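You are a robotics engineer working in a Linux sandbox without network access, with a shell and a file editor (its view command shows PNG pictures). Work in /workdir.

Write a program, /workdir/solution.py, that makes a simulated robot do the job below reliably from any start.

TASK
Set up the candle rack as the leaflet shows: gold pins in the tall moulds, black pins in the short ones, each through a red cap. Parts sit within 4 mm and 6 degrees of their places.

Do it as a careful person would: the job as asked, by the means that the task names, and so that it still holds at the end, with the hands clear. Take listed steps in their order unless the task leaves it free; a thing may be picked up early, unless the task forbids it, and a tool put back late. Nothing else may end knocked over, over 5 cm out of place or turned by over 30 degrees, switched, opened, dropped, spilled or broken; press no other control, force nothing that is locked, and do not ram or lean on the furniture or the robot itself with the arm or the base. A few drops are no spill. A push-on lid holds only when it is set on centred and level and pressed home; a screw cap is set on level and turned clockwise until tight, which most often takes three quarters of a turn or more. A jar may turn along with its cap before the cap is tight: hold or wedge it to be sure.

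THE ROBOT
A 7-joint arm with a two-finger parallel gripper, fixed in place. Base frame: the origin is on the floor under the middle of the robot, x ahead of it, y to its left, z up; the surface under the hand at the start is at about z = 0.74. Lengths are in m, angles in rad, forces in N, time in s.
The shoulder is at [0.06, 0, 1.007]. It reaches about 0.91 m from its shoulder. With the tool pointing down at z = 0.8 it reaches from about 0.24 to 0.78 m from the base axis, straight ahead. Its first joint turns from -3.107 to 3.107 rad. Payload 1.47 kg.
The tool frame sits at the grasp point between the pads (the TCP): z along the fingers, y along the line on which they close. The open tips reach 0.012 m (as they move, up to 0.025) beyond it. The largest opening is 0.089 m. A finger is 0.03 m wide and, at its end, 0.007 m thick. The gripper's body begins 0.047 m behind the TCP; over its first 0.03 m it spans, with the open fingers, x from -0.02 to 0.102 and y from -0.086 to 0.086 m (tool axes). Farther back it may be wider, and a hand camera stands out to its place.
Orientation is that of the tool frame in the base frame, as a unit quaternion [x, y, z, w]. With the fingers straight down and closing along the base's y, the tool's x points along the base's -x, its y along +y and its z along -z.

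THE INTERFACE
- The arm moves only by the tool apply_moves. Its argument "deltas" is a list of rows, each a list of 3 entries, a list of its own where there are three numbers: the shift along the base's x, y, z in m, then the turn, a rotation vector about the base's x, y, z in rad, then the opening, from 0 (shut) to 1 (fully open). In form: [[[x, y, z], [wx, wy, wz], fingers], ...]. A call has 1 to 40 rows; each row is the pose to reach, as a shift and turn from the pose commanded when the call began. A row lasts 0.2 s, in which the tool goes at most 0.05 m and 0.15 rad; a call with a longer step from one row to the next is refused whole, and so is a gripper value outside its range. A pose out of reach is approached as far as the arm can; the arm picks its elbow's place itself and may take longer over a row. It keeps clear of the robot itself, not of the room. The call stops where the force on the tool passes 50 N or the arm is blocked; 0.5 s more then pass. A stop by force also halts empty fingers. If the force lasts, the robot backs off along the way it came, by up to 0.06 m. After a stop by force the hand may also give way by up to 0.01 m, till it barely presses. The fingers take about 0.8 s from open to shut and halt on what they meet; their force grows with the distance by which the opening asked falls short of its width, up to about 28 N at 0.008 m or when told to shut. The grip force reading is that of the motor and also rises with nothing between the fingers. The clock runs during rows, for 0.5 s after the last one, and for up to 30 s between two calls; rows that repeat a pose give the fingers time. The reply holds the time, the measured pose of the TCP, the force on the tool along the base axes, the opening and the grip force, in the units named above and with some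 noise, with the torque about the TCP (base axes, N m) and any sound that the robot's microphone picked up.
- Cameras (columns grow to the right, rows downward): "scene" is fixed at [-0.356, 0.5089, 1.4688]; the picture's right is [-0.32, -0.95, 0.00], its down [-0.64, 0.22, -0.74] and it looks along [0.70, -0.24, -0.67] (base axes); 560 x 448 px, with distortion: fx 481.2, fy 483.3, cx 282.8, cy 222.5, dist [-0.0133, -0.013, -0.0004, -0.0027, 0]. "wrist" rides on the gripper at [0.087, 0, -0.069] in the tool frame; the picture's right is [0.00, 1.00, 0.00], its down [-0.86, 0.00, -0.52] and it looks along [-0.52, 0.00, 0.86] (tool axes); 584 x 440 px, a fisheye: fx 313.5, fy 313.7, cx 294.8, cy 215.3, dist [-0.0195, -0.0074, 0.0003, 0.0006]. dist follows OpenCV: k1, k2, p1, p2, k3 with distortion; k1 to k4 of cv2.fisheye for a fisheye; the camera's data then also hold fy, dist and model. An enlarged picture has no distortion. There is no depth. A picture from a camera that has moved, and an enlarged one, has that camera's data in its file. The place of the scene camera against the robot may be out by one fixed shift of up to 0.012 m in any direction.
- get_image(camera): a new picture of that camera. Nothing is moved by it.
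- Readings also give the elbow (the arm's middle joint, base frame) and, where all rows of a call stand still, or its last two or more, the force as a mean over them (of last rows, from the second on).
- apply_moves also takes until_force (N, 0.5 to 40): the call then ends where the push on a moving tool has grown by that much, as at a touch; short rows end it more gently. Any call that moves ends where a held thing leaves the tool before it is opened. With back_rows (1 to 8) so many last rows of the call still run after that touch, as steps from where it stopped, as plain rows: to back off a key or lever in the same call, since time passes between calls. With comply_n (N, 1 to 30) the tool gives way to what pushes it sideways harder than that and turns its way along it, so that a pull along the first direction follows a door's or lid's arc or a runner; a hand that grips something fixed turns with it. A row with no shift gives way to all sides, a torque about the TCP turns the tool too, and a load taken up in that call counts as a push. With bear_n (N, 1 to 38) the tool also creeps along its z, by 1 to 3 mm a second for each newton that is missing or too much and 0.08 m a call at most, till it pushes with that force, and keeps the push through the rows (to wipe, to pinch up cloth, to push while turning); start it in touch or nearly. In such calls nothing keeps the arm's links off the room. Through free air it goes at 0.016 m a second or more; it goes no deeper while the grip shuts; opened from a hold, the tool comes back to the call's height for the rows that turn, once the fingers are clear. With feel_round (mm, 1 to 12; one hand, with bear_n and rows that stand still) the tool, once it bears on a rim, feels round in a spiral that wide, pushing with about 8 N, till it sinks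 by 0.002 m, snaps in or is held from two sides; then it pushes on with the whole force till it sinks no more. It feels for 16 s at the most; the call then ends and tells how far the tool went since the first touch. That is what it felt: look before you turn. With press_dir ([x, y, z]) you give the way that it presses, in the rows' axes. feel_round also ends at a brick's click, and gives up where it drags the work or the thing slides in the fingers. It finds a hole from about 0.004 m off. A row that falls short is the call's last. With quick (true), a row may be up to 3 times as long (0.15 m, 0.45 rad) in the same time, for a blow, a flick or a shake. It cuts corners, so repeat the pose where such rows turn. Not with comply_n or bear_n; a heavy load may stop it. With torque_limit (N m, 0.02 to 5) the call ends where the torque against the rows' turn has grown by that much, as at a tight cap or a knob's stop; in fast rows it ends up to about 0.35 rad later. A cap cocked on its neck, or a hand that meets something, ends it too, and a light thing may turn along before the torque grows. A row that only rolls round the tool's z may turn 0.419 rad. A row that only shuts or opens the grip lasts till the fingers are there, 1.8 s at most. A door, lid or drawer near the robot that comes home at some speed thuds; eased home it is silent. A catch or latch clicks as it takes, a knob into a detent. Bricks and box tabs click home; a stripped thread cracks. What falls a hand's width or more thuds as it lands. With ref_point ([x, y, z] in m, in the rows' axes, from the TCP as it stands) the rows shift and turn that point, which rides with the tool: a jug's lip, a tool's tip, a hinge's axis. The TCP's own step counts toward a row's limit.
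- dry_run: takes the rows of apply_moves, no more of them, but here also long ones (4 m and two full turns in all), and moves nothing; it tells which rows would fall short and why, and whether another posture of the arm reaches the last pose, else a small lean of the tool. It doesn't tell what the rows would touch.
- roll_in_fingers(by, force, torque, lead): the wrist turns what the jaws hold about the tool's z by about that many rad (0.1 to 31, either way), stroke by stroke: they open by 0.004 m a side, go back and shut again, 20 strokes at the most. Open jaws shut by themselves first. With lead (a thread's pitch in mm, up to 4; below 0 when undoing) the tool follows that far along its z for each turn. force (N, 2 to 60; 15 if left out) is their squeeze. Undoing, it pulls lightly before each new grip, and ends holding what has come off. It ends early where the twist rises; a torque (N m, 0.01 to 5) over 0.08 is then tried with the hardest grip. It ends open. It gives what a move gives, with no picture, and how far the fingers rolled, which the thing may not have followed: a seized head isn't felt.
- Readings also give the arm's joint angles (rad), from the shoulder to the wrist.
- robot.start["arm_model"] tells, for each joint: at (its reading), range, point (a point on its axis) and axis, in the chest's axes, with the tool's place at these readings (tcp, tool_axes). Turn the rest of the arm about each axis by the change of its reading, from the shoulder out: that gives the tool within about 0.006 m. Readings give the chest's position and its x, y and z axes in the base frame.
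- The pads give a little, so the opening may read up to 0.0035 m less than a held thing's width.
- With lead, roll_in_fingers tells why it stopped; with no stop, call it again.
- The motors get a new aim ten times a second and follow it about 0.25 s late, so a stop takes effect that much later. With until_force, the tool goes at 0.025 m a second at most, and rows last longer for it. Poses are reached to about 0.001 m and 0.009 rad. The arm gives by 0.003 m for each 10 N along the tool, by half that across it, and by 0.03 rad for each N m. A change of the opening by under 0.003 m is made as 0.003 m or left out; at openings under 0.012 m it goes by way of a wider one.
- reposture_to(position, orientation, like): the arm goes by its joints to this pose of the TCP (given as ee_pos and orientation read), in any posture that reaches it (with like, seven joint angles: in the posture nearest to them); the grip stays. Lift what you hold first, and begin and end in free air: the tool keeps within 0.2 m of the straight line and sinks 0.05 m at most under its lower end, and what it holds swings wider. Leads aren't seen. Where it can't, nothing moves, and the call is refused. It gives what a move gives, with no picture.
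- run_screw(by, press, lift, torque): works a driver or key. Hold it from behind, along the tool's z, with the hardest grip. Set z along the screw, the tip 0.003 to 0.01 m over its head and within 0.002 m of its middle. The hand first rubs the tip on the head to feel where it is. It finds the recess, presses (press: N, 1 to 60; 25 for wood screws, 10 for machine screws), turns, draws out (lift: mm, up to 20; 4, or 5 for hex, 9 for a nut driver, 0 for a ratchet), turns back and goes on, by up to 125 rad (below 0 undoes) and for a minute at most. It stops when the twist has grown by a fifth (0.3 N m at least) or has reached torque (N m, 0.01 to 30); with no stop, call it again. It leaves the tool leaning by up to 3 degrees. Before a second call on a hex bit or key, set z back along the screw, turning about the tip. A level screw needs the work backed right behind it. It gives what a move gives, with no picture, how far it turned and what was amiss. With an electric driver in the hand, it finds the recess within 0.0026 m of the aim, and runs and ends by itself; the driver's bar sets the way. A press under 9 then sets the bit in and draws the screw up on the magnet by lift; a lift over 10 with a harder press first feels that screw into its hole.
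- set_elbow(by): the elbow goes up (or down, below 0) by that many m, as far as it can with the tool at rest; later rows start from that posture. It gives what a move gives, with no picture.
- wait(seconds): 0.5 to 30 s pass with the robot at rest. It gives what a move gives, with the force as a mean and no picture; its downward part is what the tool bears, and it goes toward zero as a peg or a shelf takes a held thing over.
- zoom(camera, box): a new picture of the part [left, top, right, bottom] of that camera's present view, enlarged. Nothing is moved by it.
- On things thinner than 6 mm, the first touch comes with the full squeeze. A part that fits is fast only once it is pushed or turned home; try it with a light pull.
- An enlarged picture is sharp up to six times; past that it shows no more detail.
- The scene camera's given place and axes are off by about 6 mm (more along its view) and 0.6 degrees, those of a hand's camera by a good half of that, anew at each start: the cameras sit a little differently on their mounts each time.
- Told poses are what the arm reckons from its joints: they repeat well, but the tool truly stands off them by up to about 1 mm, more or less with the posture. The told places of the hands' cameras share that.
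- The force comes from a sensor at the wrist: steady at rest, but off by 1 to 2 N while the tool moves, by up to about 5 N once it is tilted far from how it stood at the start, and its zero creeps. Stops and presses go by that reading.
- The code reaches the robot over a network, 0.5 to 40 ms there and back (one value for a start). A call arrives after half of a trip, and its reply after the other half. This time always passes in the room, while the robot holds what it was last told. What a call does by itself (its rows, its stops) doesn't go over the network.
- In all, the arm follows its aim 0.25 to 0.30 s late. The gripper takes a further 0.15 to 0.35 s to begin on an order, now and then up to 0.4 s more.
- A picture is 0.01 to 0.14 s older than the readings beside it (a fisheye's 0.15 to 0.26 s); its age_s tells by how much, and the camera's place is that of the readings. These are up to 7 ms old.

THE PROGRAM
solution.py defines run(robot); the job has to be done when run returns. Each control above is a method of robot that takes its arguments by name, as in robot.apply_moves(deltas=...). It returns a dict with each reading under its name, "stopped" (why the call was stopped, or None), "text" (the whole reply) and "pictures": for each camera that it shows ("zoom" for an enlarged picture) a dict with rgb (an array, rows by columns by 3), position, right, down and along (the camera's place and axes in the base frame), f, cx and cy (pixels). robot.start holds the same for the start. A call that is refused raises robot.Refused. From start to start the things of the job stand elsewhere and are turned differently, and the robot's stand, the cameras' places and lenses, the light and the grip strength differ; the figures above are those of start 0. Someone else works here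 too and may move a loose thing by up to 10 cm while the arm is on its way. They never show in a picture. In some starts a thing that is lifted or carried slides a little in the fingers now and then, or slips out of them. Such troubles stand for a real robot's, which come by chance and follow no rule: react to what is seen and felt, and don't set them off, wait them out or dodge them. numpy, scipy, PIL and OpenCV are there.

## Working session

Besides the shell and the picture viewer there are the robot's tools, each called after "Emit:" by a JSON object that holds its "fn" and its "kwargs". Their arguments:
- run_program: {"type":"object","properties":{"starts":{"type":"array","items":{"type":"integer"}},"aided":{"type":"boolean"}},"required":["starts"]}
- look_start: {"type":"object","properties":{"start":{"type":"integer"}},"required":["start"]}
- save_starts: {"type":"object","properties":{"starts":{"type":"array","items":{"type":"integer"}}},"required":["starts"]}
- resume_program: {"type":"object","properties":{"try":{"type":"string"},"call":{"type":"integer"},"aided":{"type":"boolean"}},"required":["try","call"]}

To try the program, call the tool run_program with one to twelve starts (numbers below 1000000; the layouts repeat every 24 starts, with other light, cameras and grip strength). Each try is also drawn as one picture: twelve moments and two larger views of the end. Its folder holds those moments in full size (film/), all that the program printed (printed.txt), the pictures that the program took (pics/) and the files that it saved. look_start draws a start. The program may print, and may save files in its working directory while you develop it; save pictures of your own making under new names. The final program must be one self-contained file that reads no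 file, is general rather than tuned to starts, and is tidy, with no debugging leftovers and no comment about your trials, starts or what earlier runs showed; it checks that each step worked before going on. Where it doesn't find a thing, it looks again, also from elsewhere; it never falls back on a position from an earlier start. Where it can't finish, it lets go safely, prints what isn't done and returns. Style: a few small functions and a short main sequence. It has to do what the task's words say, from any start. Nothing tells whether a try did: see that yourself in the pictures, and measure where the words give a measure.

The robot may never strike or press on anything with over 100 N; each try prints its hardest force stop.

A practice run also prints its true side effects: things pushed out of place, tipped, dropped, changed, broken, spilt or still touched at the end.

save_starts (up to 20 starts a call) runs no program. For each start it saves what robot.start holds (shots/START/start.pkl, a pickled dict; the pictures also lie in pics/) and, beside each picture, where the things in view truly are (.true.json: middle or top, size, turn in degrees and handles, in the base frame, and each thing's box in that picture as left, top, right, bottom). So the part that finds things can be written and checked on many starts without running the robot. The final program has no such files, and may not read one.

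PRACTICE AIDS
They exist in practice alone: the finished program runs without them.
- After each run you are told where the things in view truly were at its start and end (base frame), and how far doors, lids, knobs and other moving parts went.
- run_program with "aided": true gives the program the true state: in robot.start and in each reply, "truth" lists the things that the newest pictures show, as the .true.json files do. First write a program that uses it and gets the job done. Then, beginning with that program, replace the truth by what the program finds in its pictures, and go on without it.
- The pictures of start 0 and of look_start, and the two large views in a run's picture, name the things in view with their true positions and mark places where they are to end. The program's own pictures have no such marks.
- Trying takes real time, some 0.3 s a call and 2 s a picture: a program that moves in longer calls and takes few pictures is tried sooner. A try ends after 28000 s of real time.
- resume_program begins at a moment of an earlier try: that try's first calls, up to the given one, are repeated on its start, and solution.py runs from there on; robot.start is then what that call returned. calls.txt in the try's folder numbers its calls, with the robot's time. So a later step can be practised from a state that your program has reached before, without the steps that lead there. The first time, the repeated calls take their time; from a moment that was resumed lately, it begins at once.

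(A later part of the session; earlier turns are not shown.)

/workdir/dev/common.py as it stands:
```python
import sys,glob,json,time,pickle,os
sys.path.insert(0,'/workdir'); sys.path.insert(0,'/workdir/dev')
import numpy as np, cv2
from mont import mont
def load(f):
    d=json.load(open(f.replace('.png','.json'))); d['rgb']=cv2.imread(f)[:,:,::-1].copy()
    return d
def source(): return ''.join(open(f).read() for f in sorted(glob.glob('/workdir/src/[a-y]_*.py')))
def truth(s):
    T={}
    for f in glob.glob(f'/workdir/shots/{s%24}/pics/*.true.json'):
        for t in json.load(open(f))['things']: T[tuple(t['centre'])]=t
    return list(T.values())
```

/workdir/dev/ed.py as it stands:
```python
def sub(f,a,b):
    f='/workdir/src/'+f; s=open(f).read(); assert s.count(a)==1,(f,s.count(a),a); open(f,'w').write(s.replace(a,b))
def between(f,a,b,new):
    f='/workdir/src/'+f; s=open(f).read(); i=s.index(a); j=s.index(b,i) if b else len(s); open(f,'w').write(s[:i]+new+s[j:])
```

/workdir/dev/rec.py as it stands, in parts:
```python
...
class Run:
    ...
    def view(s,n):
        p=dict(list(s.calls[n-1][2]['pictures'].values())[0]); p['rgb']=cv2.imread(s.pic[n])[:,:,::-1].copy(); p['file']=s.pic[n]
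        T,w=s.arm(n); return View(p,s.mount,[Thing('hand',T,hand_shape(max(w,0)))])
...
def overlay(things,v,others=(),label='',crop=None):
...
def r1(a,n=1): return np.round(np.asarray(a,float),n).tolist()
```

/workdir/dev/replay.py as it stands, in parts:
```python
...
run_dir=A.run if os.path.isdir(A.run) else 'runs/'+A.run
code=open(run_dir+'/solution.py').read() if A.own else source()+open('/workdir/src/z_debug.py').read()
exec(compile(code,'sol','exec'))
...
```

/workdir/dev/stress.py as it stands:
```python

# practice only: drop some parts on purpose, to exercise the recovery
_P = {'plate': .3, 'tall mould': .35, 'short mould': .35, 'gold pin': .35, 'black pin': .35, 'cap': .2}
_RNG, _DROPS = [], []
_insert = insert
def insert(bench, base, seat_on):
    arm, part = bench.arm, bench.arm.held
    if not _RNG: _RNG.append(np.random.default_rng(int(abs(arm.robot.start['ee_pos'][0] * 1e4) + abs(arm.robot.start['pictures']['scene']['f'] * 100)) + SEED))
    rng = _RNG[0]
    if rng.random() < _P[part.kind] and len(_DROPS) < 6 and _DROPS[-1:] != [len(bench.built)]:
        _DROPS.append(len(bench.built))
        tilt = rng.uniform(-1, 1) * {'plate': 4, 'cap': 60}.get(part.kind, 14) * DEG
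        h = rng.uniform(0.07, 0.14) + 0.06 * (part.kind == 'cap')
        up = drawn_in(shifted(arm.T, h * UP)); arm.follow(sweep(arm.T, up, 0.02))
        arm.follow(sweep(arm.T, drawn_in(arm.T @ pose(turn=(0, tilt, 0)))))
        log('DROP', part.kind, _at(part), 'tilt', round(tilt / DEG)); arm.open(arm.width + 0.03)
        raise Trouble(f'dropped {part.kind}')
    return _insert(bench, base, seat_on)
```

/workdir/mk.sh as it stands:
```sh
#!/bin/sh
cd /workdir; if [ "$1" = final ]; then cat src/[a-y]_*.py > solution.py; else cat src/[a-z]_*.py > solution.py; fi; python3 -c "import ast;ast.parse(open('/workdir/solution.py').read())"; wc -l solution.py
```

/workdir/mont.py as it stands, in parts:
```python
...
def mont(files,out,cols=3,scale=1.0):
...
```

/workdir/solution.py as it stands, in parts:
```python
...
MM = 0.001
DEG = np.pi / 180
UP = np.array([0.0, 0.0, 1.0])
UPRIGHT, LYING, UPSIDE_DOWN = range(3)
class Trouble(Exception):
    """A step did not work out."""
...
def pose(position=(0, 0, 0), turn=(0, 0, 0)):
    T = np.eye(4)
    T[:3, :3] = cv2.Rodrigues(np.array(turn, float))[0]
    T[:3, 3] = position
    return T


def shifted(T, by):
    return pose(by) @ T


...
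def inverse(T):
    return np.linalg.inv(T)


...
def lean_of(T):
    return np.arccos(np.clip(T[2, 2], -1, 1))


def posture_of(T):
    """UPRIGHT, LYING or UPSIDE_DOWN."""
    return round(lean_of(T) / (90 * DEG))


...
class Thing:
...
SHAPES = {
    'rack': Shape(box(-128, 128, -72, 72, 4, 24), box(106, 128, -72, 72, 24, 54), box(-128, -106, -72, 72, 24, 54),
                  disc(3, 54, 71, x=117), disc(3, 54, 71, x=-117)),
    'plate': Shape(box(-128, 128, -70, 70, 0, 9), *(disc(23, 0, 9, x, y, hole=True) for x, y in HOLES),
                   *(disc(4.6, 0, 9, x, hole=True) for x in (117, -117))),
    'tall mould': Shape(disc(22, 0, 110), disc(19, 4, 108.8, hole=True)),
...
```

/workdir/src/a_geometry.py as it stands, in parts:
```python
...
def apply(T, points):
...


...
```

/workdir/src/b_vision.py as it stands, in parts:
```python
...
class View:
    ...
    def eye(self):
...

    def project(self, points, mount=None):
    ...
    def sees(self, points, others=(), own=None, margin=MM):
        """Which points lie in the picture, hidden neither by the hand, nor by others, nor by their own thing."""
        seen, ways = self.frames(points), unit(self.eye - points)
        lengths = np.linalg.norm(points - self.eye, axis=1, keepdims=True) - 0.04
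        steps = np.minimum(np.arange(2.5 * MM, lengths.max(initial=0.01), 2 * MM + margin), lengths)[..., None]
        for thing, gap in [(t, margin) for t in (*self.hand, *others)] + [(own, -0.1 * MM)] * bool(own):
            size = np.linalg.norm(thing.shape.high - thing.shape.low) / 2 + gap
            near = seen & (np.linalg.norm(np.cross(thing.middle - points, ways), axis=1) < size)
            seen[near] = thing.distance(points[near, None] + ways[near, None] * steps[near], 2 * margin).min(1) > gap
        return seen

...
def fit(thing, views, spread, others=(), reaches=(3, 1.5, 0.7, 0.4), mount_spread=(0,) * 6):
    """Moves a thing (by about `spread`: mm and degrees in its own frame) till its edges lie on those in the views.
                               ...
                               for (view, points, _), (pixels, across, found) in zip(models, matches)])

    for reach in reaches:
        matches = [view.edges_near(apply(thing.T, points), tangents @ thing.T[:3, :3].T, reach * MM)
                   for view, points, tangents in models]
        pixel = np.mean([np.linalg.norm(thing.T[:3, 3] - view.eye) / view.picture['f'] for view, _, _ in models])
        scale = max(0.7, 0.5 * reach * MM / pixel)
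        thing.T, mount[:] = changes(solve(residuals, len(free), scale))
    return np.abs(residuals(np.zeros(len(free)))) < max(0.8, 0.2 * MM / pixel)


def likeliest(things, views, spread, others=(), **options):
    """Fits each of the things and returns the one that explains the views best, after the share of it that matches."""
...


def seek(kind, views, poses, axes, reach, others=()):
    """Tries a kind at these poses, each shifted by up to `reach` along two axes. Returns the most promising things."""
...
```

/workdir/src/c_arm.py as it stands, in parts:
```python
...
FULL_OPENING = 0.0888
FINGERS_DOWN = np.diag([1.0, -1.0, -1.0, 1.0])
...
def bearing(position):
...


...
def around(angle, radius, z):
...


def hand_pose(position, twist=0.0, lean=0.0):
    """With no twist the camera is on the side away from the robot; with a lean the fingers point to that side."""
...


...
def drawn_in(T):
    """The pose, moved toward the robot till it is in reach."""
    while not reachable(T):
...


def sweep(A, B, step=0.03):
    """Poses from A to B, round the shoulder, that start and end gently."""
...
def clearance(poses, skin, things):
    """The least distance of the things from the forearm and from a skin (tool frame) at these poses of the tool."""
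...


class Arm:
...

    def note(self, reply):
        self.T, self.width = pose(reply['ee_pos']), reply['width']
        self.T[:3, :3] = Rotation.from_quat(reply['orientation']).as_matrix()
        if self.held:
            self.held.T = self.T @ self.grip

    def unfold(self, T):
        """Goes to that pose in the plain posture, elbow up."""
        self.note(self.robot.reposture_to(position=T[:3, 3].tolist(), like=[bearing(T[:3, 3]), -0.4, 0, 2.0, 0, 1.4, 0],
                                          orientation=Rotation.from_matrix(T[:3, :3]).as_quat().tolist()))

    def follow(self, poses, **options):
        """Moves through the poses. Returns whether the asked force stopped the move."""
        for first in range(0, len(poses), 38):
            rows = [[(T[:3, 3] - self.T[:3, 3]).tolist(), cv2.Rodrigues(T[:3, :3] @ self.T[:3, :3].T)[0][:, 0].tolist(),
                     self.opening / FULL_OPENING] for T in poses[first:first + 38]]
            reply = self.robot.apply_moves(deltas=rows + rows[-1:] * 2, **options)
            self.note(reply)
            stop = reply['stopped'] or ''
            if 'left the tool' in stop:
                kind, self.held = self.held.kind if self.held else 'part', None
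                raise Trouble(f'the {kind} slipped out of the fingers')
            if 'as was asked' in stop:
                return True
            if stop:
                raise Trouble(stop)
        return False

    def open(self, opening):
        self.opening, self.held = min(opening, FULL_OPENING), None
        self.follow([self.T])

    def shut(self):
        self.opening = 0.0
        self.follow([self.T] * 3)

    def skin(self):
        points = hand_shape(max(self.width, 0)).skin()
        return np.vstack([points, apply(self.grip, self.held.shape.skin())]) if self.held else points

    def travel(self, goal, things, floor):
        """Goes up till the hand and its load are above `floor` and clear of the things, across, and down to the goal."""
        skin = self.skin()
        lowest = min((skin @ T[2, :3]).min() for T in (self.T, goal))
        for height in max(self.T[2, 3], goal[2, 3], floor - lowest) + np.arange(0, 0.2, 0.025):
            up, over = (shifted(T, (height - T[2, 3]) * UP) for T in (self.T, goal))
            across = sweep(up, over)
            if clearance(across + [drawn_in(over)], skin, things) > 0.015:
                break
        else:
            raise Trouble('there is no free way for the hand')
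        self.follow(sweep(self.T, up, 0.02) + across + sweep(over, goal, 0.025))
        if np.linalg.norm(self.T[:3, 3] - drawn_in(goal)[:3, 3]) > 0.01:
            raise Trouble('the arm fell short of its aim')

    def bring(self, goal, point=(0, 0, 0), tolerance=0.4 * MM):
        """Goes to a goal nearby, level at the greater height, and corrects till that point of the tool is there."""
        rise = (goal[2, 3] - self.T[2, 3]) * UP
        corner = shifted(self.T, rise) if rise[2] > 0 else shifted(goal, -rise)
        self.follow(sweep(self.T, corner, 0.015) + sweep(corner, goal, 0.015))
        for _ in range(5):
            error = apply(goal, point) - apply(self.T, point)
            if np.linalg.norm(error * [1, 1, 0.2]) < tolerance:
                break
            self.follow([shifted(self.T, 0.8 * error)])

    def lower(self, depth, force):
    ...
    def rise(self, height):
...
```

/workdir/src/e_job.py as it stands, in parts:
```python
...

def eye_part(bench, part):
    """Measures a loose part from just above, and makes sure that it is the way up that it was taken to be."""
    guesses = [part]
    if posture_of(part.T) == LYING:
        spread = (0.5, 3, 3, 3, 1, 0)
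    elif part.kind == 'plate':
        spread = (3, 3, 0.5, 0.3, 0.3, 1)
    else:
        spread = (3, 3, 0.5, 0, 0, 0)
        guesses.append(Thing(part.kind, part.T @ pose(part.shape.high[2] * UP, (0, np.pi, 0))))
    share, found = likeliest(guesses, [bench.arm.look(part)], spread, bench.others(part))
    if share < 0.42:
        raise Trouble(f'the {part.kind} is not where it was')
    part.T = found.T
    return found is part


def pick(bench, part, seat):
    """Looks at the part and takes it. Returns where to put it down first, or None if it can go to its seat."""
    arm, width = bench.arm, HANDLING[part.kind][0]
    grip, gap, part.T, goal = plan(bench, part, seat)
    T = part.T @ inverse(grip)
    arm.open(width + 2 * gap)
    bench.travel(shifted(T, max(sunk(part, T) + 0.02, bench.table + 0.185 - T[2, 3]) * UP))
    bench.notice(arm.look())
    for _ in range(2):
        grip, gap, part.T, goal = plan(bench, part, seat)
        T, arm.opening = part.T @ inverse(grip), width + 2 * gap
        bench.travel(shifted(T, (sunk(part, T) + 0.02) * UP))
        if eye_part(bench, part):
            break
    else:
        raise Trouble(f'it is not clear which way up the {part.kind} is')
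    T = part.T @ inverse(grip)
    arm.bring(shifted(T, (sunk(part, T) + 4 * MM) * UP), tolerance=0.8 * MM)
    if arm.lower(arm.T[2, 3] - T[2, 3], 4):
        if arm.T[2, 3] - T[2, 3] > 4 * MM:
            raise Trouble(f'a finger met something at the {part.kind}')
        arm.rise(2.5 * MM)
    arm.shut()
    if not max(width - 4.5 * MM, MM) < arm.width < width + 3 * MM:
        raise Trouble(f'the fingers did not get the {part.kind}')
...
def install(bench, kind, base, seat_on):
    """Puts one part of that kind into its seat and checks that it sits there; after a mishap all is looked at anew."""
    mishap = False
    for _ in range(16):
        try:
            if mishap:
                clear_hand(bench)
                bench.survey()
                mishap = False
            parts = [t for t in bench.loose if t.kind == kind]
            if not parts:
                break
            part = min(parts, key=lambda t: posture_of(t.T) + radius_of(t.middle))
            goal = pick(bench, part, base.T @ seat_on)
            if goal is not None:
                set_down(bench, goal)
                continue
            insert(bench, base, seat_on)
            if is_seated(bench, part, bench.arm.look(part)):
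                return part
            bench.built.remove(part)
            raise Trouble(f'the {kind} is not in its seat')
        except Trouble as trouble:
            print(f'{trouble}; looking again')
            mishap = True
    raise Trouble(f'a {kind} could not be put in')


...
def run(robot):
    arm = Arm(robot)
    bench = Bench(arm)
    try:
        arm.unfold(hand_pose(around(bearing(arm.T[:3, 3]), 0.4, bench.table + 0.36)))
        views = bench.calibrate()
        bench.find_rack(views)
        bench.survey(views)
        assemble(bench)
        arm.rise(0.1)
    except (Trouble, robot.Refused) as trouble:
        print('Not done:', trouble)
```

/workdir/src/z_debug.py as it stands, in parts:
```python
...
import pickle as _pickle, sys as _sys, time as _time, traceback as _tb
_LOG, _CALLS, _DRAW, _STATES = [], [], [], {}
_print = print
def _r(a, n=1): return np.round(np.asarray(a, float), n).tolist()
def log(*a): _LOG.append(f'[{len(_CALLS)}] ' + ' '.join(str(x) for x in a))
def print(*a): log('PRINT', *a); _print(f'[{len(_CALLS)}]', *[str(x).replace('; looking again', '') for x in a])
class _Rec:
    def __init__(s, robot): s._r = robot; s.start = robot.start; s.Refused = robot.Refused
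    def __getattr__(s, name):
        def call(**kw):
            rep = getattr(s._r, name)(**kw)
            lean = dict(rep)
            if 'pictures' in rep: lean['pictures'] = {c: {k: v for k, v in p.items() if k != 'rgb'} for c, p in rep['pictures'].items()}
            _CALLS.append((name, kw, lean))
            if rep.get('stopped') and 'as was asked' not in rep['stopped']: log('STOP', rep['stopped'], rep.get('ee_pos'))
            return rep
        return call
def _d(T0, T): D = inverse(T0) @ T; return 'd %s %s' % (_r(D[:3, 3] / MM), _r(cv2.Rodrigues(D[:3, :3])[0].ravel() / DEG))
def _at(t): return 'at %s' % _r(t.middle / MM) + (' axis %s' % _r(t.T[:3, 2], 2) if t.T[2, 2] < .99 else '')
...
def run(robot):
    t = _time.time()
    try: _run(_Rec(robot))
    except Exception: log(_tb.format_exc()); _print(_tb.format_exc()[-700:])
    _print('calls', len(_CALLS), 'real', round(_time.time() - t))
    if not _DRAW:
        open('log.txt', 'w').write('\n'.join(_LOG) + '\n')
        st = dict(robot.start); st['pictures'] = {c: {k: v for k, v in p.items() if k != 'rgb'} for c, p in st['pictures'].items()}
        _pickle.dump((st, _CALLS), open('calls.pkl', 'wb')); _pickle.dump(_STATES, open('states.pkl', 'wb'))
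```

```bash
cd /workdir; mkdir -p old/src_015; cp src/* old/src_015/; cd dev; python3 - <<'E'
from ed import *
sub('b_vision.py',"lengths.max(initial=0.01), 2 * MM + margin)","lengths.max(initial=0.01), MM + margin)")
between('c_arm.py',"    def note(self, reply):","    def open(self, opening):",'''    def note(self, reply):
        self.T, self.width, self.joints = pose(reply['ee_pos']), reply['width'], reply['joint angles']
        self.T[:3, :3] = Rotation.from_quat(reply['orientation']).as_matrix()
        if self.held:
            self.held.T = self.T @ self.grip

    def call(self, control, **arguments):
        """Runs one of the robot's moves. Returns whether the asked force stopped it; any other stop is trouble."""
        try:
            reply = getattr(self.robot, control)(**arguments)
        except self.robot.Refused as refusal:
            raise Trouble(refusal) from None
        self.note(reply)
        stop = reply['stopped'] or ''
        if 'left the tool' in stop:
            kind, self.held = self.held.kind if self.held else 'part', None
            raise Trouble(f'the {kind} slipped out of the fingers')
        if stop and 'as was asked' not in stop:
            raise Trouble(stop)
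        return bool(stop)

    def is_at(self, T):
        return np.abs((self.T - T) * [1, 1, 1, 3]).max() < 0.03

    def follow(self, poses, **options):
        """Moves through the poses, as far as the arm can. Returns whether the asked force stopped the move."""
        for first in range(0, len(poses), 38):
            rows = [[(T[:3, 3] - self.T[:3, 3]).tolist(), cv2.Rodrigues(T[:3, :3] @ self.T[:3, :3].T)[0][:, 0].tolist(),
                     self.opening / FULL_OPENING] for T in poses[first:first + 38]]
            if self.call('apply_moves', deltas=rows + rows[-1:] * 2, **options):
                return True
            if not self.is_at(poses[first + len(rows) - 1]):
                break
        return False

    def unfold(self):
        """Goes to a place high over the table in the plain posture, elbow up."""
        self.rise(max(0.01, 1.05 - self.T[2, 3]))
        T = hand_pose(around(bearing(self.T[:3, 3]), 0.4, 1.1))
        self.call('reposture_to', position=T[:3, 3].tolist(), like=[bearing(T[:3, 3]), -0.4, 0, 2.0, 0, 1.4, 0],
                  orientation=Rotation.from_matrix(T[:3, :3]).as_quat().tolist())

''')
between('c_arm.py',"    def travel(self, goal, things, floor):","    def bring(",'''    def route(self, goal, things, floor):
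        """Poses up till the hand and its load are above `floor` and clear of the things, across, and down to the goal."""
        skin = self.skin()
        lowest = min((skin @ T[2, :3]).min() for T in (self.T, goal))
        for height in max(self.T[2, 3], goal[2, 3], floor - lowest) + np.arange(0, 0.2, 0.025):
            up, over = (shifted(T, (height - T[2, 3]) * UP) for T in (self.T, goal))
            across = sweep(up, over)
            if clearance(across + [drawn_in(over)], skin, things) > 0.015:
                return sweep(self.T, up, 0.02) + across + sweep(over, goal, 0.025)
        raise Trouble('there is no free way for the hand')

    def travel(self, goal, things, floor):
        """Follows the route to the goal, and keeps the arm from winding itself up on the way."""
        for attempt in range(2):
            if attempt or abs(self.joints[2]) > 1.5 or abs(self.joints[4]) > 1.6 and lean_of(self.T @ FINGERS_DOWN) < 0.5:
                self.unfold()
            self.follow(self.route(goal, things, floor))
            if self.is_at(drawn_in(goal)):
                if abs(self.joints[2]) > 0.4:
                    self.call('set_elbow', by=0.2)
                return
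        raise Trouble('the arm fell short of its aim')

''')
sub('c_arm.py','''            self.follow([shifted(self.T, 0.8 * error)])
''','''            if not self.is_at(goal):
                raise Trouble('the arm fell short of its aim')
            self.follow([shifted(self.T, 0.8 * error)])
''')
sub('e_job.py',"arm.unfold(hand_pose(around(bearing(arm.T[:3, 3]), 0.4, bench.table + 0.36)))","arm.unfold()")
sub('e_job.py',"except (Trouble, robot.Refused) as trouble","except Trouble as trouble")
between('e_job.py',"def eye_part(bench, part):","def pick(",'''def eye_part(bench, part):
    """Measures a loose part from just above. Returns whether it is the way up that it was taken to be."""
    views, others, posture = [bench.arm.look(part)], bench.others(part), posture_of(part.T)
    turns, flips = [0], [0]
    if posture == LYING:
        spread, turns = (0.5, 3, 3, 3, 1, 0), range(-12, 13, 4)
    elif part.kind == 'plate':
        spread = (3, 3, 0.5, 0.3, 0.3, 1)
    else:
        spread, flips = (3, 3, 0.5, 0, 0, 0), [0] if 'pin' in part.kind else [0, np.pi]
    half = pose(part.shape.high[2] / 2 * UP)
    poses = [pose(part.middle, turn * DEG * UP) @ pose(-part.middle) @ part.T for turn in turns]
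    guesses = [part, *seek(part.kind, views, poses, np.eye(3)[:2], 0.012, others)[:3]]
    guesses = [Thing(part.kind, t.T @ half @ pose(turn=(0, flip, 0)) @ inverse(half)) for t in guesses for flip in flips]
    share, found = likeliest(guesses, views, spread, others)
    if share < 0.42:
        raise Trouble(f'the {part.kind} is not where it was')
    part.T = found.T
    return posture_of(part.T) == posture


''')
sub('z_debug.py',"            return rep\n        return call\n","            if name in ('set_elbow', 'reposture_to'): log(' ' + name, _r(s._j, 2), '->', _r(rep['joint angles'], 2))\n            s._j = rep.get('joint angles', s._j)\n            return rep\n        return call\n")
sub('z_debug.py',"s.Refused = robot.Refused","s.Refused = robot.Refused; s._j = robot.start['joint angles']")
E
cd ..; ./mk.sh; (echo "SEED = 1"; cat dev/stress.py) >> solution.py
cat > dev/t12.py <<'E'
from rec import *
# flip test on recorded eye_part pictures
import re
for name in ['015_start4','015_start1','015_start7']:
    R=Run(name)
    for l in open(R.dir+'/log.txt'):
        m=re.match(r'\[(\d+)\]  fit L_eye_part (\w+ mould) .* at (\[.*?\]) (axis \[-?0.0, -?0.0, -1.0\] )?rival',l)
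        if not m or int(m[1])>300: continue
        n=int(m[1]); p=np.array(eval(m[3]))*MM; kind=m[2]
        part=Thing(kind,pose(p-SHAPES[kind].high[2]/2*UP))
        v=R.view(n)
        class B: 
            class arm:
                look=staticmethod(lambda p:v)
            others=staticmethod(lambda *a:[])
        ms=[]
        for fl in (0,np.pi):
            half=pose(part.shape.high[2]/2*UP); t=Thing(kind,part.T@half@pose(turn=(0,fl,0))@inverse(half)); mm=fit(t,[v],(3,3,.5,0,0,0)); ms.append((round(mm.mean(),2),int((mm-.4).sum())))
        t0=time.time()
        try: r=eye_part(B,part)
        except Trouble as e: r=e
        print(name,n,ms,r,r1((part.middle-p)/MM),round(time.time()-t0,2))
E
cd dev; python3 t12.py
```

```text
1228 solution.py
015_start4 86 [(np.float64(0.74), 62), (np.float64(0.86), 60)] True [-0.0, -0.0, 0.0] 0.31
015_start4 104 [(np.float64(0.71), 55), (np.float64(0.79), 51)] True [-0.0, 0.0, -0.0] 0.3
015_start4 141 [(np.float64(0.77), 66), (np.float64(0.86), 59)] True [-0.0, -0.0, -0.1] 0.31
015_start4 229 [(np.float64(0.12), -50), (np.float64(0.93), 68)] False [2.6, 1.5, -0.2] 0.31
015_start4 266 [(np.float64(0.66), 46), (np.float64(0.88), 62)] False [-0.0, 0.1, -0.1] 0.35
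015_start4 268 [(np.float64(0.8), 55), (np.float64(0.97), 32)] True [-0.1, -0.0, 0.1] 0.41
015_start4 292 [(np.float64(0.65), 45), (np.float64(0.9), 64)] False [-0.1, 0.1, -0.1] 0.38
015_start4 294 [(np.float64(0.8), 54), (np.float64(0.97), 32)] True [-0.0, 0.0, 0.1] 0.38
015_start1 51 [(np.float64(0.77), 66), (np.float64(0.88), 62)] True [-0.0, 0.0, -0.1] 0.34
015_start1 88 [(np.float64(0.77), 66), (np.float64(0.88), 62)] True [0.0, -0.0, -0.1] 0.33
015_start1 110 [(np.float64(0.74), 59), (np.float64(0.87), 59)] False [-0.0, 0.1, -0.1] 0.34
015_start1 182 [(np.float64(0.7), 54), (np.float64(0.83), 55)] False [-0.1, -0.1, -0.1] 0.33
015_start1 184 [(np.float64(0.79), 53), (np.float64(0.93), 32)] True [-0.0, -0.0, -0.0] 0.38
015_start7 51 [(np.float64(0.74), 61), (np.float64(0.88), 61)] False [-0.0, 0.0, -0.0] 0.35
015_start7 88 [(np.float64(0.64), 42), (np.float64(0.78), 49)] False [-0.1, -0.0, -0.1] 0.35
015_start7 104 [(np.float64(0.71), 56), (np.float64(0.84), 57)] False [-0.1, 0.0, -0.1] 0.37
015_start7 106 [(np.float64(0.68), 53), (np.float64(0.74), 36)] True [-0.0, -0.0, -0.0] 0.43
```

```bash
cd /workdir/dev; cat > t13.py <<'E'
from rec import *
import re
ims=[]
for name,n in [('015_start4',86),('015_start7',88),('015_start4',266),('015_start1',155),('015_start4',158),('015_start4',216)]:
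    R=Run(name)
    l=[l for l in open(R.dir+'/log.txt') if l.startswith('[%d]  fit L_eye_part'%n)][0]
    p=np.array(eval(re.search(r' at (\[.*?\])',l)[1]))*MM; ax=re.search(r'axis (\[.*?\])',l); ax=np.array(eval(ax[1])) if ax else UP
    kind='tall mould'; v=R.view(n)
    if abs(ax[2])<.5: T=pose(p,np.arctan2(ax[1],ax[0])*UP)@pose(turn=(0,np.pi/2,0))@pose(-.055*UP); sp=(.5,3,3,3,1,0)
    else: T=pose(p-.055*UP); sp=(3,3,.5,0,0,0)
    t=Thing(kind,T); fit(t,[v],sp)
    im=overlay([t],v,label=f'{name} {n}')
    if abs(ax[2])>.5:
        c=v.project(apply(t.T,.11*UP)).astype(int); im=cv2.resize(im[max(0,c[1]-150):c[1]+150,max(0,c[0]-150):c[0]+150],(584,584),interpolation=cv2.INTER_CUBIC)
    ims.append(im)
mont(ims,'/workdir/m.png',3,1)
E
python3 t13.py
```

```text
(no output)
```

View /workdir/m.png

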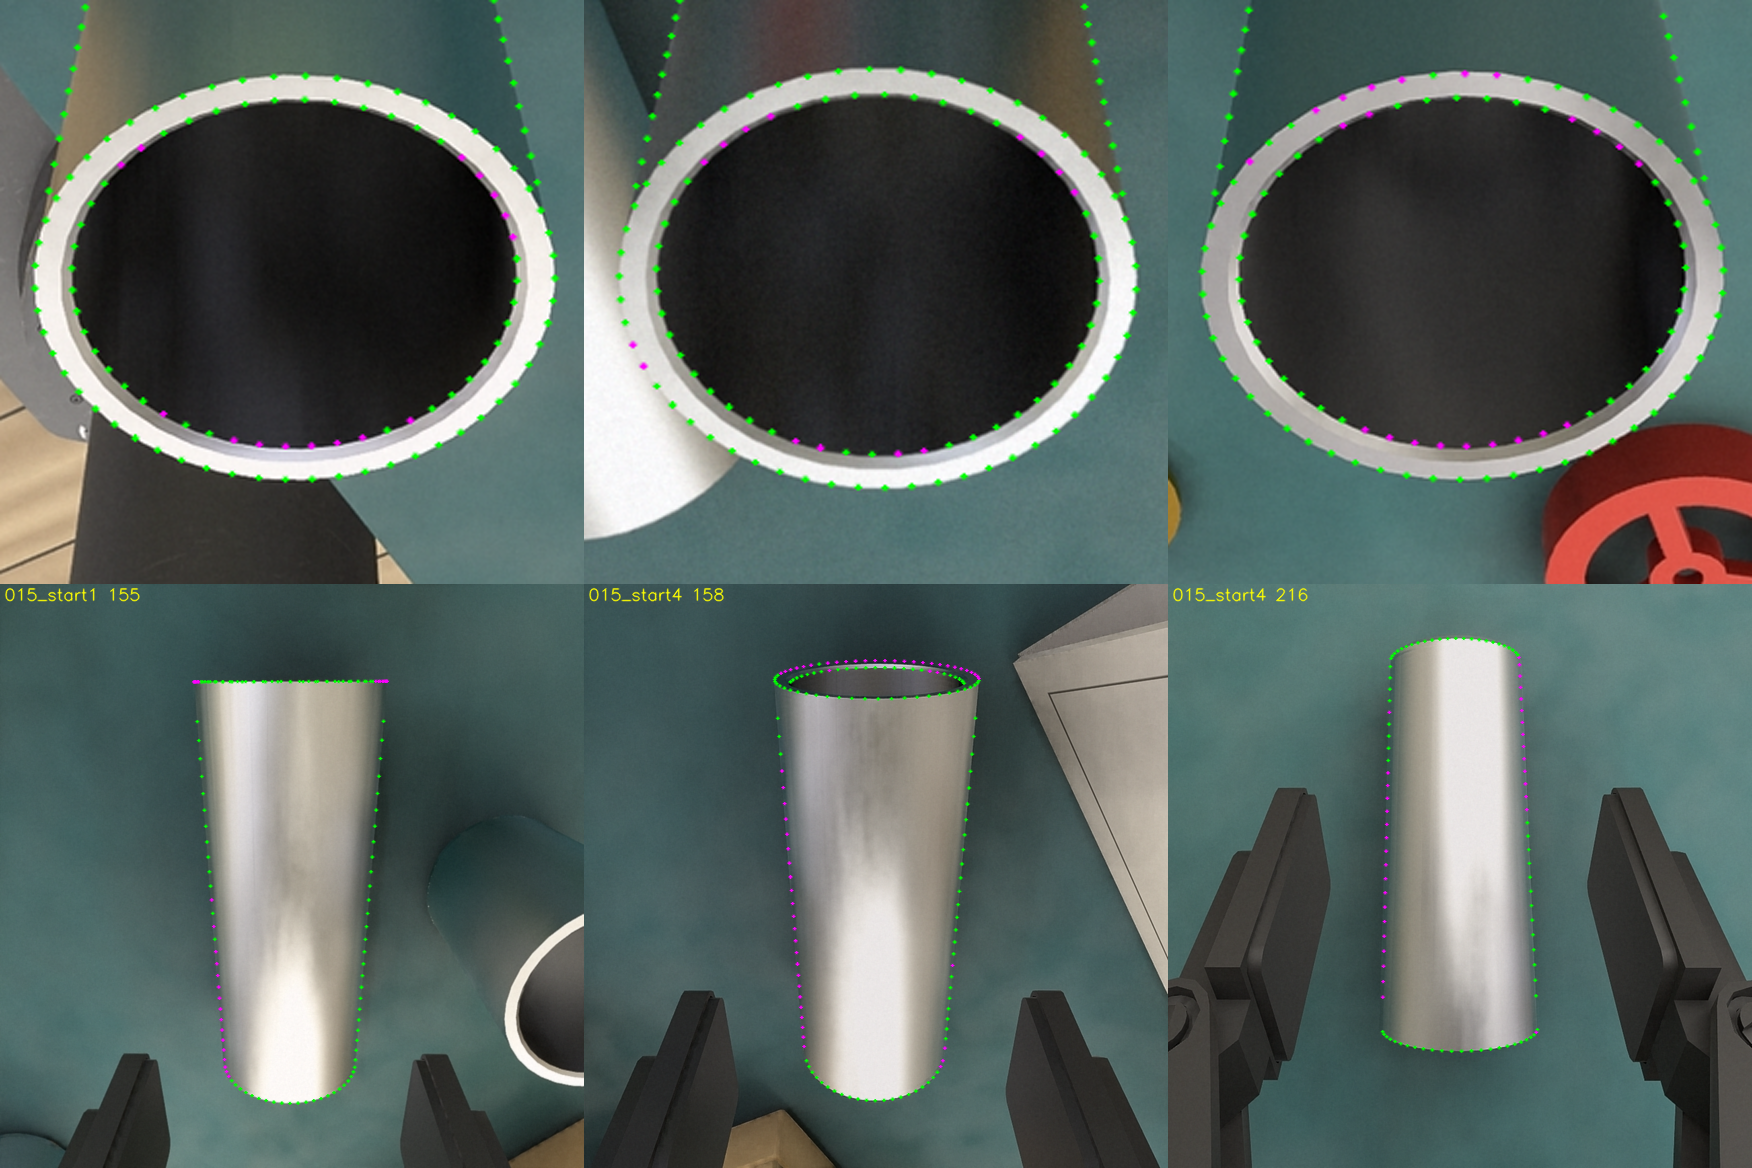

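```bash
cd /workdir/dev; python3 - <<'E'
from ed import *
sub('b_vision.py',"max(0.8, 0.2 * MM / pixel)","max(0.8, 0.35 * MM / pixel)")
E
sed -i 's/ms.append((round(mm.mean(),2),/ms.append((round(float(mm.mean()),2),/' t12.py; python3 t12.py; cat t9.py
```

```text
015_start4 86 [(0.88, 87), (0.93, 69)] True [-0.0, -0.0, 0.0] 0.3
015_start4 104 [(0.84, 79), (0.82, 55)] True [-0.0, 0.0, -0.0] 0.28
015_start4 141 [(0.88, 85), (0.91, 65)] True [-0.0, -0.0, -0.1] 0.29
015_start4 229 [(0.13, -47), (0.98, 74)] True [2.6, 1.4, -0.2] 0.3
015_start4 266 [(0.89, 87), (0.95, 71)] True [-0.0, 0.1, -0.0] 0.33
015_start4 268 [(0.85, 61), (0.97, 32)] True [-0.1, -0.0, 0.1] 0.37
015_start4 292 [(0.88, 85), (0.98, 74)] True [-0.0, 0.0, -0.0] 0.32
015_start4 294 [(0.84, 60), (1.0, 34)] True [-0.0, 0.0, 0.1] 0.35
015_start1 51 [(0.91, 91), (0.94, 69)] True [-0.0, 0.0, -0.1] 0.32
015_start1 88 [(0.89, 88), (0.92, 67)] True [0.0, -0.0, -0.1] 0.3
015_start1 110 [(0.9, 88), (0.91, 64)] True [-0.0, 0.0, -0.0] 0.31
015_start1 182 [(0.82, 75), (0.91, 65)] True [-0.1, -0.2, -0.1] 0.3
015_start1 184 [(0.82, 57), (0.97, 34)] True [-0.0, -0.0, -0.0] 0.34
015_start7 51 [(0.91, 90), (0.91, 66)] True [-0.0, 0.0, 0.0] 0.32
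015_start7 88 [(0.8, 72), (0.88, 61)] True [0.0, 0.0, 0.0] 0.31
015_start7 104 [(0.86, 83), (0.89, 64)] True [-0.0, 0.0, -0.0] 0.32
015_start7 106 [(0.74, 63), (0.84, 47)] True [-0.0, -0.0, -0.0] 0.35
from rec import *
_src=source().replace("return [blob.mean(0) for blob in blobs if len(blob) > 15]","print([len(b) for b in blobs]); return [blob.mean(0) for blob in blobs if len(blob) > 15]"); exec(_src)
S=pickle.load(open('states.pkl','rb')); ims=[]
for run,s in S.items():
    R=Run(run,s['mount']); views=R.views(s['a'],s['b']); known=[Thing(k,T) for k,T in s['things']]
    t=time.time(); grid=level_grid(around(np.mean(s['sector']),0.45,0),s['table']+0.008,0.7,4*MM); out=mat_outline(views,grid); t1=time.time()
    P=strays(views,grid,out,known); t2=time.time(); print(run,len(views),r1(np.array(P)[:,:2]/MM,0) if P else None,r1([t1-t,t2-t1]))
    for p in P[:1]:
        vs=[v for v in views if v.sees(p[None],known)[0]]; vs=sorted(vs,key=lambda v:np.linalg.norm(v.eye-p))[:4]
        for kind in COUNTS:
            t=time.time()
            poses=[resting(kind,[*p[:2],s['table']],h*DEG,LYING) for h in range(0,360,10)]+[resting(kind,[*p[:2],s['table']],0,k) for k in (0,2)]
            c=seek(kind,vs,poses,np.eye(3)[:2],0.06,known); t1=time.time()
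            q,f=likeliest(c,vs,(1,5,5,5,2,0),known,reaches=(7,5,3,1.5,1))
            m=fit(f,vs,(1,1,1,1,1,0),known,reaches=(1,))
            print('  ',kind,'%.2f'%q,round((m-.4).sum()),r1(f.middle/MM,0),r1(f.T[:3,2],2),r1([t1-t,time.time()-t1]))
    v=views[2]; im=v.picture['rgb'][:,:,::-1].copy(); im[off_mat(v)>0]//=3; ims.append(im)
mont(ims,'/workdir/m.png',4,.7)
```

```bash
cd /workdir/dev; python3 - <<'E'
from ed import *
sub('e_job.py',"def eye_part(bench, part):","def eye_part(bench, part, may_flip):")
sub('e_job.py',"[0] if 'pin' in part.kind else [0, np.pi]","[0, np.pi] if may_flip and 'pin' not in part.kind else [0]")
sub('e_job.py','''    for _ in range(2):
        grip, gap, part.T, goal = plan''','''    for may_flip in (True, True, False):
        grip, gap, part.T, goal = plan''')
sub('e_job.py','''        if eye_part(bench, part):
            break
    else:
        raise Trouble(f'it is not clear which way up the {part.kind} is')
''','''        if eye_part(bench, part, may_flip):
            break
''')
sub('z_debug.py',"""_print(f'[{len(_CALLS)}]', *[str(x).replace('; looking again', '') for x in a])""","""_SAID.append(f'[{len(_CALLS)}] ' + ' '.join(str(x).replace('; looking again', '')[:60] for x in a))""")
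sub('z_debug.py',"_LOG, _CALLS, _DRAW, _STATES = [], [], [], {}","_LOG, _CALLS, _DRAW, _STATES, _SAID = [], [], [], {}, []")
sub('z_debug.py',"    _print('calls', len(_CALLS),","    _print(len(_SAID), 'said; last', _SAID[-1:], 'calls', len(_CALLS),")
E
cd ..; ./mk.sh; (echo "SEED = 1"; cat dev/stress.py) >> solution.py
```

```text
1226 solution.py
```

Emit:
{"fn": "run_program", "kwargs": {"starts": [1,4,7,0,2,6]}}

```text
start 1: the program ran to its end; ended at 2166 s after 647 calls; force stops 0; side effects: none; picture: runs/016_start1/film.png
truly, at the start (base frame, m): candle rack middle [0.579, 0.32, 0.775], turned 140.0 degrees; hole plate middle [0.379, 0.171, 0.758], turned -44.0 degrees; tall candle mould middle [0.407, 0.458, 0.795], turned -113.0 degrees; long wick pin middle [0.506, 0.028, 0.805], turned 79.0 degrees; centring cap middle [0.042, 0.48, 0.746], turned -72.0 degrees; tall candle mould middle [0.397, 0.62, 0.795], turned -113.0 degrees; long wick pin middle [0.738, 0.015, 0.805], turned -103.0 degrees; centring cap middle [0.191, 0.418, 0.746], turned 125.0 degrees; tall candle mould middle [0.186, 0.574, 0.795], turned 98.0 degrees; long wick pin middle [0.757, 0.084, 0.805], turned 144.0 degrees; centring cap middle [0.134, 0.357, 0.746], turned -39.0 degrees; short candle mould middle [0.458, 0.54, 0.776], turned 29.0 degrees; short wick pin middle [0.516, 0.197, 0.786], turned -108.0 degrees; centring cap middle [0.63, -0.042, 0.746], turned -43.0 degrees; short candle mould middle [0.245, 0.632, 0.776], turned 83.0 degrees; short wick pin middle [0.817, -0.068, 0.786], turned 129.0 degrees
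truly, at the end (base frame, m): candle rack middle [0.579, 0.32, 0.775], turned 140.0 degrees; hole plate middle [0.579, 0.319, 0.799], turned -40.0 degrees; tall candle mould middle [0.491, 0.464, 0.762], turned -65.0 degrees; long wick pin middle [0.506, 0.028, 0.805], turned 79.0 degrees; centring cap middle [0.042, 0.48, 0.746], turned -72.0 degrees; tall candle mould middle [0.604, 0.347, 0.82], turned -14.0 degrees; long wick pin middle [0.738, 0.015, 0.805], turned -103.0 degrees; centring cap middle [0.191, 0.418, 0.746], turned 125.0 degrees; tall candle mould middle [0.547, 0.396, 0.82], turned 58.0 degrees; long wick pin middle [0.757, 0.084, 0.805], turned 144.0 degrees; centring cap middle [0.134, 0.357, 0.746], turned -39.0 degrees; short candle mould middle [0.464, 0.549, 0.776], turned 35.0 degrees; short wick pin middle [0.516, 0.197, 0.786], turned -108.0 degrees; centring cap middle [0.63, -0.042, 0.746], turned -43.0 degrees; short candle mould middle [0.245, 0.632, 0.776], turned 83.0 degrees; short wick pin middle [0.817, -0.068, 0.786], turned 129.0 degrees
3 said; last ['[647] Not done: a tall mould could not be put in'] calls 647 real 1491

start 4: the program ran to its end; ended at 2377 s after 890 calls; force stops 0; side effects: none; picture: runs/016_start4/film.png
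truly, at the start (base frame, m): candle rack middle [0.56, 0.045, 0.775], turned -93.0 degrees; hole plate middle [0.379, 0.075, 0.758], turned -92.0 degrees; tall candle mould middle [0.67, 0.271, 0.795], turned 25.0 degrees; long wick pin middle [0.687, -0.349, 0.805], turned 34.0 degrees; centring cap middle [0.362, 0.282, 0.746], turned 139.0 degrees; tall candle mould middle [0.694, 0.154, 0.795], turned 105.0 degrees; long wick pin middle [0.5, -0.234, 0.805], turned -55.0 degrees; centring cap middle [0.463, 0.249, 0.746], turned -179.0 degrees; tall candle mould middle [0.344, 0.526, 0.795], turned 142.0 degrees; long wick pin middle [0.331, -0.111, 0.805], turned -65.0 degrees; centring cap middle [0.374, 0.386, 0.746], turned 75.0 degrees; short candle mould middle [0.584, 0.256, 0.776], turned 136.0 degrees; short wick pin middle [0.704, -0.195, 0.786], turned 158.0 degrees; centring cap middle [0.326, -0.199, 0.746], turned 4.0 degrees; short candle mould middle [0.525, 0.436, 0.776], turned 154.0 degrees; short wick pin middle [0.6, -0.17, 0.786], turned -165.0 degrees
truly, at the end (base frame, m): candle rack middle [0.56, 0.045, 0.775], turned -93.0 degrees; hole plate middle [0.561, 0.046, 0.799], turned -93.0 degrees; tall candle mould middle [0.598, 0.044, 0.82], turned 38.0 degrees; long wick pin middle [0.599, 0.044, 0.834], turned 76.0 degrees; centring cap middle [0.362, 0.282, 0.746], turned 139.0 degrees; tall candle mould middle [0.594, -0.03, 0.82], turned 152.0 degrees; long wick pin middle [0.422, -0.15, 0.75], turned 63.0 degrees; centring cap middle [0.463, 0.249, 0.746], turned -179.0 degrees; tall candle mould middle [0.603, 0.117, 0.82], turned 93.0 degrees; long wick pin middle [0.603, 0.117, 0.834], turned -39.0 degrees; centring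 cap middle [0.374, 0.386, 0.746], turned 75.0 degrees; short candle mould middle [0.529, 0.122, 0.801], turned 118.0 degrees; short wick pin middle [0.704, -0.195, 0.786], turned 158.0 degrees; centring cap middle [0.326, -0.199, 0.746], turned 4.0 degrees; short candle mould middle [0.524, 0.048, 0.801], turned 118.0 degrees; short wick pin middle [0.6, -0.17, 0.786], turned -165.0 degrees
22 said; last ['[890] Not done: a gold pin could not be put in'] calls 890 real 1506

start 7: the program ran to its end; ended at 1817 s after 739 calls; force stops 0; side effects: none; picture: runs/016_start7/film.png
truly, at the start (base frame, m): candle rack middle [0.581, 0.012, 0.775], turned 88.0 degrees; hole plate middle [0.381, -0.04, 0.758], turned -90.0 degrees; tall candle mould middle [0.497, 0.187, 0.795], turned -74.0 degrees; long wick pin middle [0.588, -0.447, 0.805], turned -19.0 degrees; centring cap middle [0.402, 0.237, 0.746], turned -122.0 degrees; tall candle mould middle [0.401, 0.146, 0.795], turned -167.0 degrees; long wick pin middle [0.411, -0.227, 0.805], turned -37.0 degrees; centring cap middle [0.541, 0.266, 0.746], turned 101.0 degrees; tall candle mould middle [0.613, 0.199, 0.795], turned -13.0 degrees; long wick pin middle [0.701, -0.155, 0.805], turned -28.0 degrees; centring cap middle [0.414, 0.34, 0.746], turned 175.0 degrees; short candle mould middle [0.608, 0.347, 0.776], turned 33.0 degrees; short wick pin middle [0.405, -0.526, 0.786], turned -133.0 degrees; centring cap middle [0.304, -0.236, 0.746], turned 129.0 degrees; short candle mould middle [0.515, 0.376, 0.776], turned 33.0 degrees; short wick pin middle [0.4, -0.308, 0.786], turned 55.0 degrees
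truly, at the end (base frame, m): candle rack middle [0.581, 0.012, 0.775], turned 88.0 degrees; hole plate middle [0.582, 0.012, 0.799], turned 88.0 degrees; tall candle mould middle [0.622, 0.085, 0.82], turned -91.0 degrees; long wick pin middle [0.617, -0.065, 0.834], turned 24.0 degrees; centring cap middle [0.543, -0.061, 0.834], turned -30.0 degrees; tall candle mould middle [0.616, -0.065, 0.82], turned 99.0 degrees; long wick pin middle [0.623, 0.084, 0.834], turned 7.0 degrees; centring cap middle [0.544, 0.013, 0.834], turned -21.0 degrees; tall candle mould middle [0.618, 0.011, 0.82], turned 15.0 degrees; long wick pin middle [0.619, 0.011, 0.834], turned -15.0 degrees; centring cap middle [0.618, 0.01, 0.872], turned -172.0 degrees; short candle mould middle [0.544, 0.013, 0.801], turned 1.0 degrees; short wick pin middle [0.544, -0.06, 0.815], turned -76.0 degrees; centring cap middle [0.622, 0.084, 0.872], turned -144.0 degrees; short candle mould middle [0.548, 0.088, 0.801], turned 1.0 degrees; short wick pin middle [0.548, 0.088, 0.815], turned 114.0 degrees
6 said; last ['[701] dropped cap'] calls 739 real 1187

start 0: the program ran to its end; ended at 2233 s after 867 calls; force stops 0; side effects: none; picture: runs/016_start0/film.png
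truly, at the start (base frame, m): candle rack middle [0.506, 0.293, 0.775], turned -45.0 degrees; hole plate middle [0.356, 0.171, 0.758], turned -31.0 degrees; tall candle mould middle [0.205, 0.489, 0.795], turned -135.0 degrees; long wick pin middle [0.663, 0.207, 0.805], turned -157.0 degrees; centring cap middle [0.114, 0.483, 0.746], turned -147.0 degrees; tall candle mould middle [0.65, 0.384, 0.795], turned -141.0 degrees; long wick pin middle [0.697, 0.322, 0.805], turned 81.0 degrees; centring cap middle [0.157, 0.637, 0.746], turned -41.0 degrees; tall candle mould middle [0.328, 0.486, 0.795], turned -162.0 degrees; long wick pin middle [0.668, -0.034, 0.805], turned -139.0 degrees; centring cap middle [0.244, 0.326, 0.746], turned -32.0 degrees; short candle mould middle [0.505, 0.492, 0.776], turned -160.0 degrees; short wick pin middle [0.531, 0.029, 0.786], turned -147.0 degrees; centring cap middle [0.585, -0.113, 0.746], turned 111.0 degrees; short candle mould middle [0.438, 0.529, 0.776], turned -65.0 degrees; short wick pin middle [0.494, -0.04, 0.786], turned -10.0 degrees
truly, at the end (base frame, m): candle rack middle [0.506, 0.293, 0.775], turned -45.0 degrees; hole plate middle [0.506, 0.294, 0.799], turned -45.0 degrees; tall candle mould middle [0.532, 0.32, 0.82], turned 21.0 degrees; long wick pin middle [0.478, 0.373, 0.834], turned -126.0 degrees; centring cap middle [0.531, 0.32, 0.872], turned 103.0 degrees; tall candle mould middle [0.585, 0.267, 0.82], turned 87.0 degrees; long wick pin middle [0.532, 0.32, 0.834], turned 81.0 degrees; centring cap middle [0.481, 0.267, 0.834], turned -116.0 degrees; tall candle mould middle [0.479, 0.373, 0.82], turned -171.0 degrees; long wick pin middle [0.586, 0.267, 0.834], turned -67.0 degrees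; centring cap middle [0.478, 0.372, 0.872], turned -92.0 degrees; short candle mould middle [0.532, 0.216, 0.801], turned -173.0 degrees; short wick pin middle [0.481, 0.268, 0.815], turned -115.0 degrees; centring cap middle [0.585, 0.267, 0.872], turned 111.0 degrees; short candle mould middle [0.48, 0.268, 0.801], turned -49.0 degrees; short wick pin middle [0.428, 0.321, 0.815], turned 35.0 degrees
8 said; last ['[753] the cap slipped out of the fingers'] calls 867 real 1419

start 2: the program ran to its end; ended at 2910 s after 1089 calls; force stops 0; side effects: none; picture: runs/016_start2/film.png
truly, at the start (base frame, m): candle rack middle [0.502, 0.353, 0.775], turned -46.0 degrees; hole plate middle [0.358, 0.231, 0.758], turned -52.0 degrees; tall candle mould middle [0.322, 0.664, 0.795], turned 7.0 degrees; long wick pin middle [0.623, 0.149, 0.805], turned 66.0 degrees; centring cap middle [0.206, 0.452, 0.746], turned -54.0 degrees; tall candle mould middle [0.345, 0.467, 0.795], turned -55.0 degrees; long wick pin middle [0.799, 0.159, 0.805], turned -21.0 degrees; centring cap middle [0.089, 0.669, 0.746], turned 58.0 degrees; tall candle mould middle [0.251, 0.389, 0.795], turned 150.0 degrees; long wick pin middle [0.824, 0.252, 0.805], turned -36.0 degrees; centring cap middle [0.137, 0.519, 0.746], turned 61.0 degrees; short candle mould middle [0.204, 0.577, 0.776], turned 124.0 degrees; short wick pin middle [0.594, 0.42, 0.786], turned -72.0 degrees; centring cap middle [0.803, 0.036, 0.746], turned 116.0 degrees; short candle mould middle [0.202, 0.694, 0.776], turned -163.0 degrees; short wick pin middle [0.727, 0.252, 0.786], turned 89.0 degrees
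truly, at the end (base frame, m): candle rack middle [0.502, 0.353, 0.775], turned -46.0 degrees; hole plate middle [0.502, 0.353, 0.799], turned -46.0 degrees; tall candle mould middle [0.581, 0.325, 0.82], turned -68.0 degrees; long wick pin middle [0.581, 0.326, 0.834], turned 159.0 degrees; centring cap middle [0.206, 0.452, 0.746], turned -54.0 degrees; tall candle mould middle [0.528, 0.379, 0.82], turned -116.0 degrees; long wick pin middle [0.477, 0.432, 0.834], turned 8.0 degrees; centring cap middle [0.089, 0.669, 0.746], turned 58.0 degrees; tall candle mould middle [0.477, 0.432, 0.82], turned 134.0 degrees; long wick pin middle [0.529, 0.379, 0.834], turned -7.0 degrees; centring cap middle [0.137, 0.519, 0.746], turned 61.0 degrees; short candle mould middle [0.423, 0.38, 0.801], turned 94.0 degrees; short wick pin middle [0.621, 0.496, 0.75], turned 12.0 degrees; centring cap middle [0.803, 0.036, 0.746], turned 116.0 degrees; short candle mould middle [0.528, 0.274, 0.801], turned 151.0 degrees; short wick pin middle [0.476, 0.328, 0.815], turned 118.0 degrees
21 said; last ['[1089] Not done: a black pin could not be put in'] calls 1089 real 1795

start 6: the program ran to its end; ended at 2585 s after 961 calls; force stops 0; side effects: none; picture: runs/016_start6/film.png
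truly, at the start (base frame, m): candle rack middle [0.51, 0.018, 0.775], turned -90.0 degrees; hole plate middle [0.311, 0.005, 0.758], turned -90.0 degrees; tall candle mould middle [0.641, 0.146, 0.795], turned 80.0 degrees; long wick pin middle [0.559, -0.164, 0.805], turned 159.0 degrees; centring cap middle [0.454, 0.506, 0.746], turned 173.0 degrees; tall candle mould middle [0.464, 0.342, 0.795], turned -114.0 degrees; long wick pin middle [0.631, -0.064, 0.805], turned -72.0 degrees; centring cap middle [0.404, 0.208, 0.746], turned -86.0 degrees; tall candle mould middle [0.539, 0.46, 0.795], turned 11.0 degrees; long wick pin middle [0.4, -0.406, 0.805], turned 171.0 degrees; centring cap middle [0.312, 0.187, 0.746], turned -175.0 degrees; short candle mould middle [0.325, 0.283, 0.776], turned 69.0 degrees; short wick pin middle [0.522, -0.349, 0.786], turned -129.0 degrees; centring cap middle [0.398, -0.314, 0.746], turned -176.0 degrees; short candle mould middle [0.555, 0.359, 0.776], turned 76.0 degrees; short wick pin middle [0.337, -0.208, 0.786], turned 124.0 degrees
truly, at the end (base frame, m): candle rack middle [0.51, 0.018, 0.775], turned -90.0 degrees; hole plate middle [0.51, 0.019, 0.799], turned 90.0 degrees; tall candle mould middle [0.548, 0.019, 0.82], turned 109.0 degrees; long wick pin middle [0.446, -0.135, 0.75], turned 43.0 degrees; centring cap middle [0.454, 0.506, 0.746], turned 173.0 degrees; tall candle mould middle [0.547, 0.092, 0.82], turned -144.0 degrees; long wick pin middle [0.548, 0.019, 0.834], turned -73.0 degrees; centring cap middle [0.404, 0.208, 0.746], turned -86.0 degrees; tall candle mould middle [0.548, -0.056, 0.82], turned -79.0 degrees; long wick pin middle [0.546, 0.091, 0.834], turned -129.0 degrees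; centring cap middle [0.312, 0.187, 0.746], turned -175.0 degrees; short candle mould middle [0.473, 0.092, 0.801], turned 40.0 degrees; short wick pin middle [0.522, -0.349, 0.786], turned -129.0 degrees; centring cap middle [0.398, -0.314, 0.746], turned -176.0 degrees; short candle mould middle [0.473, 0.018, 0.801], turned 46.0 degrees; short wick pin middle [0.337, -0.208, 0.786], turned 124.0 degrees
22 said; last ['[961] Not done: a gold pin could not be put in'] calls 961 real 1627
```

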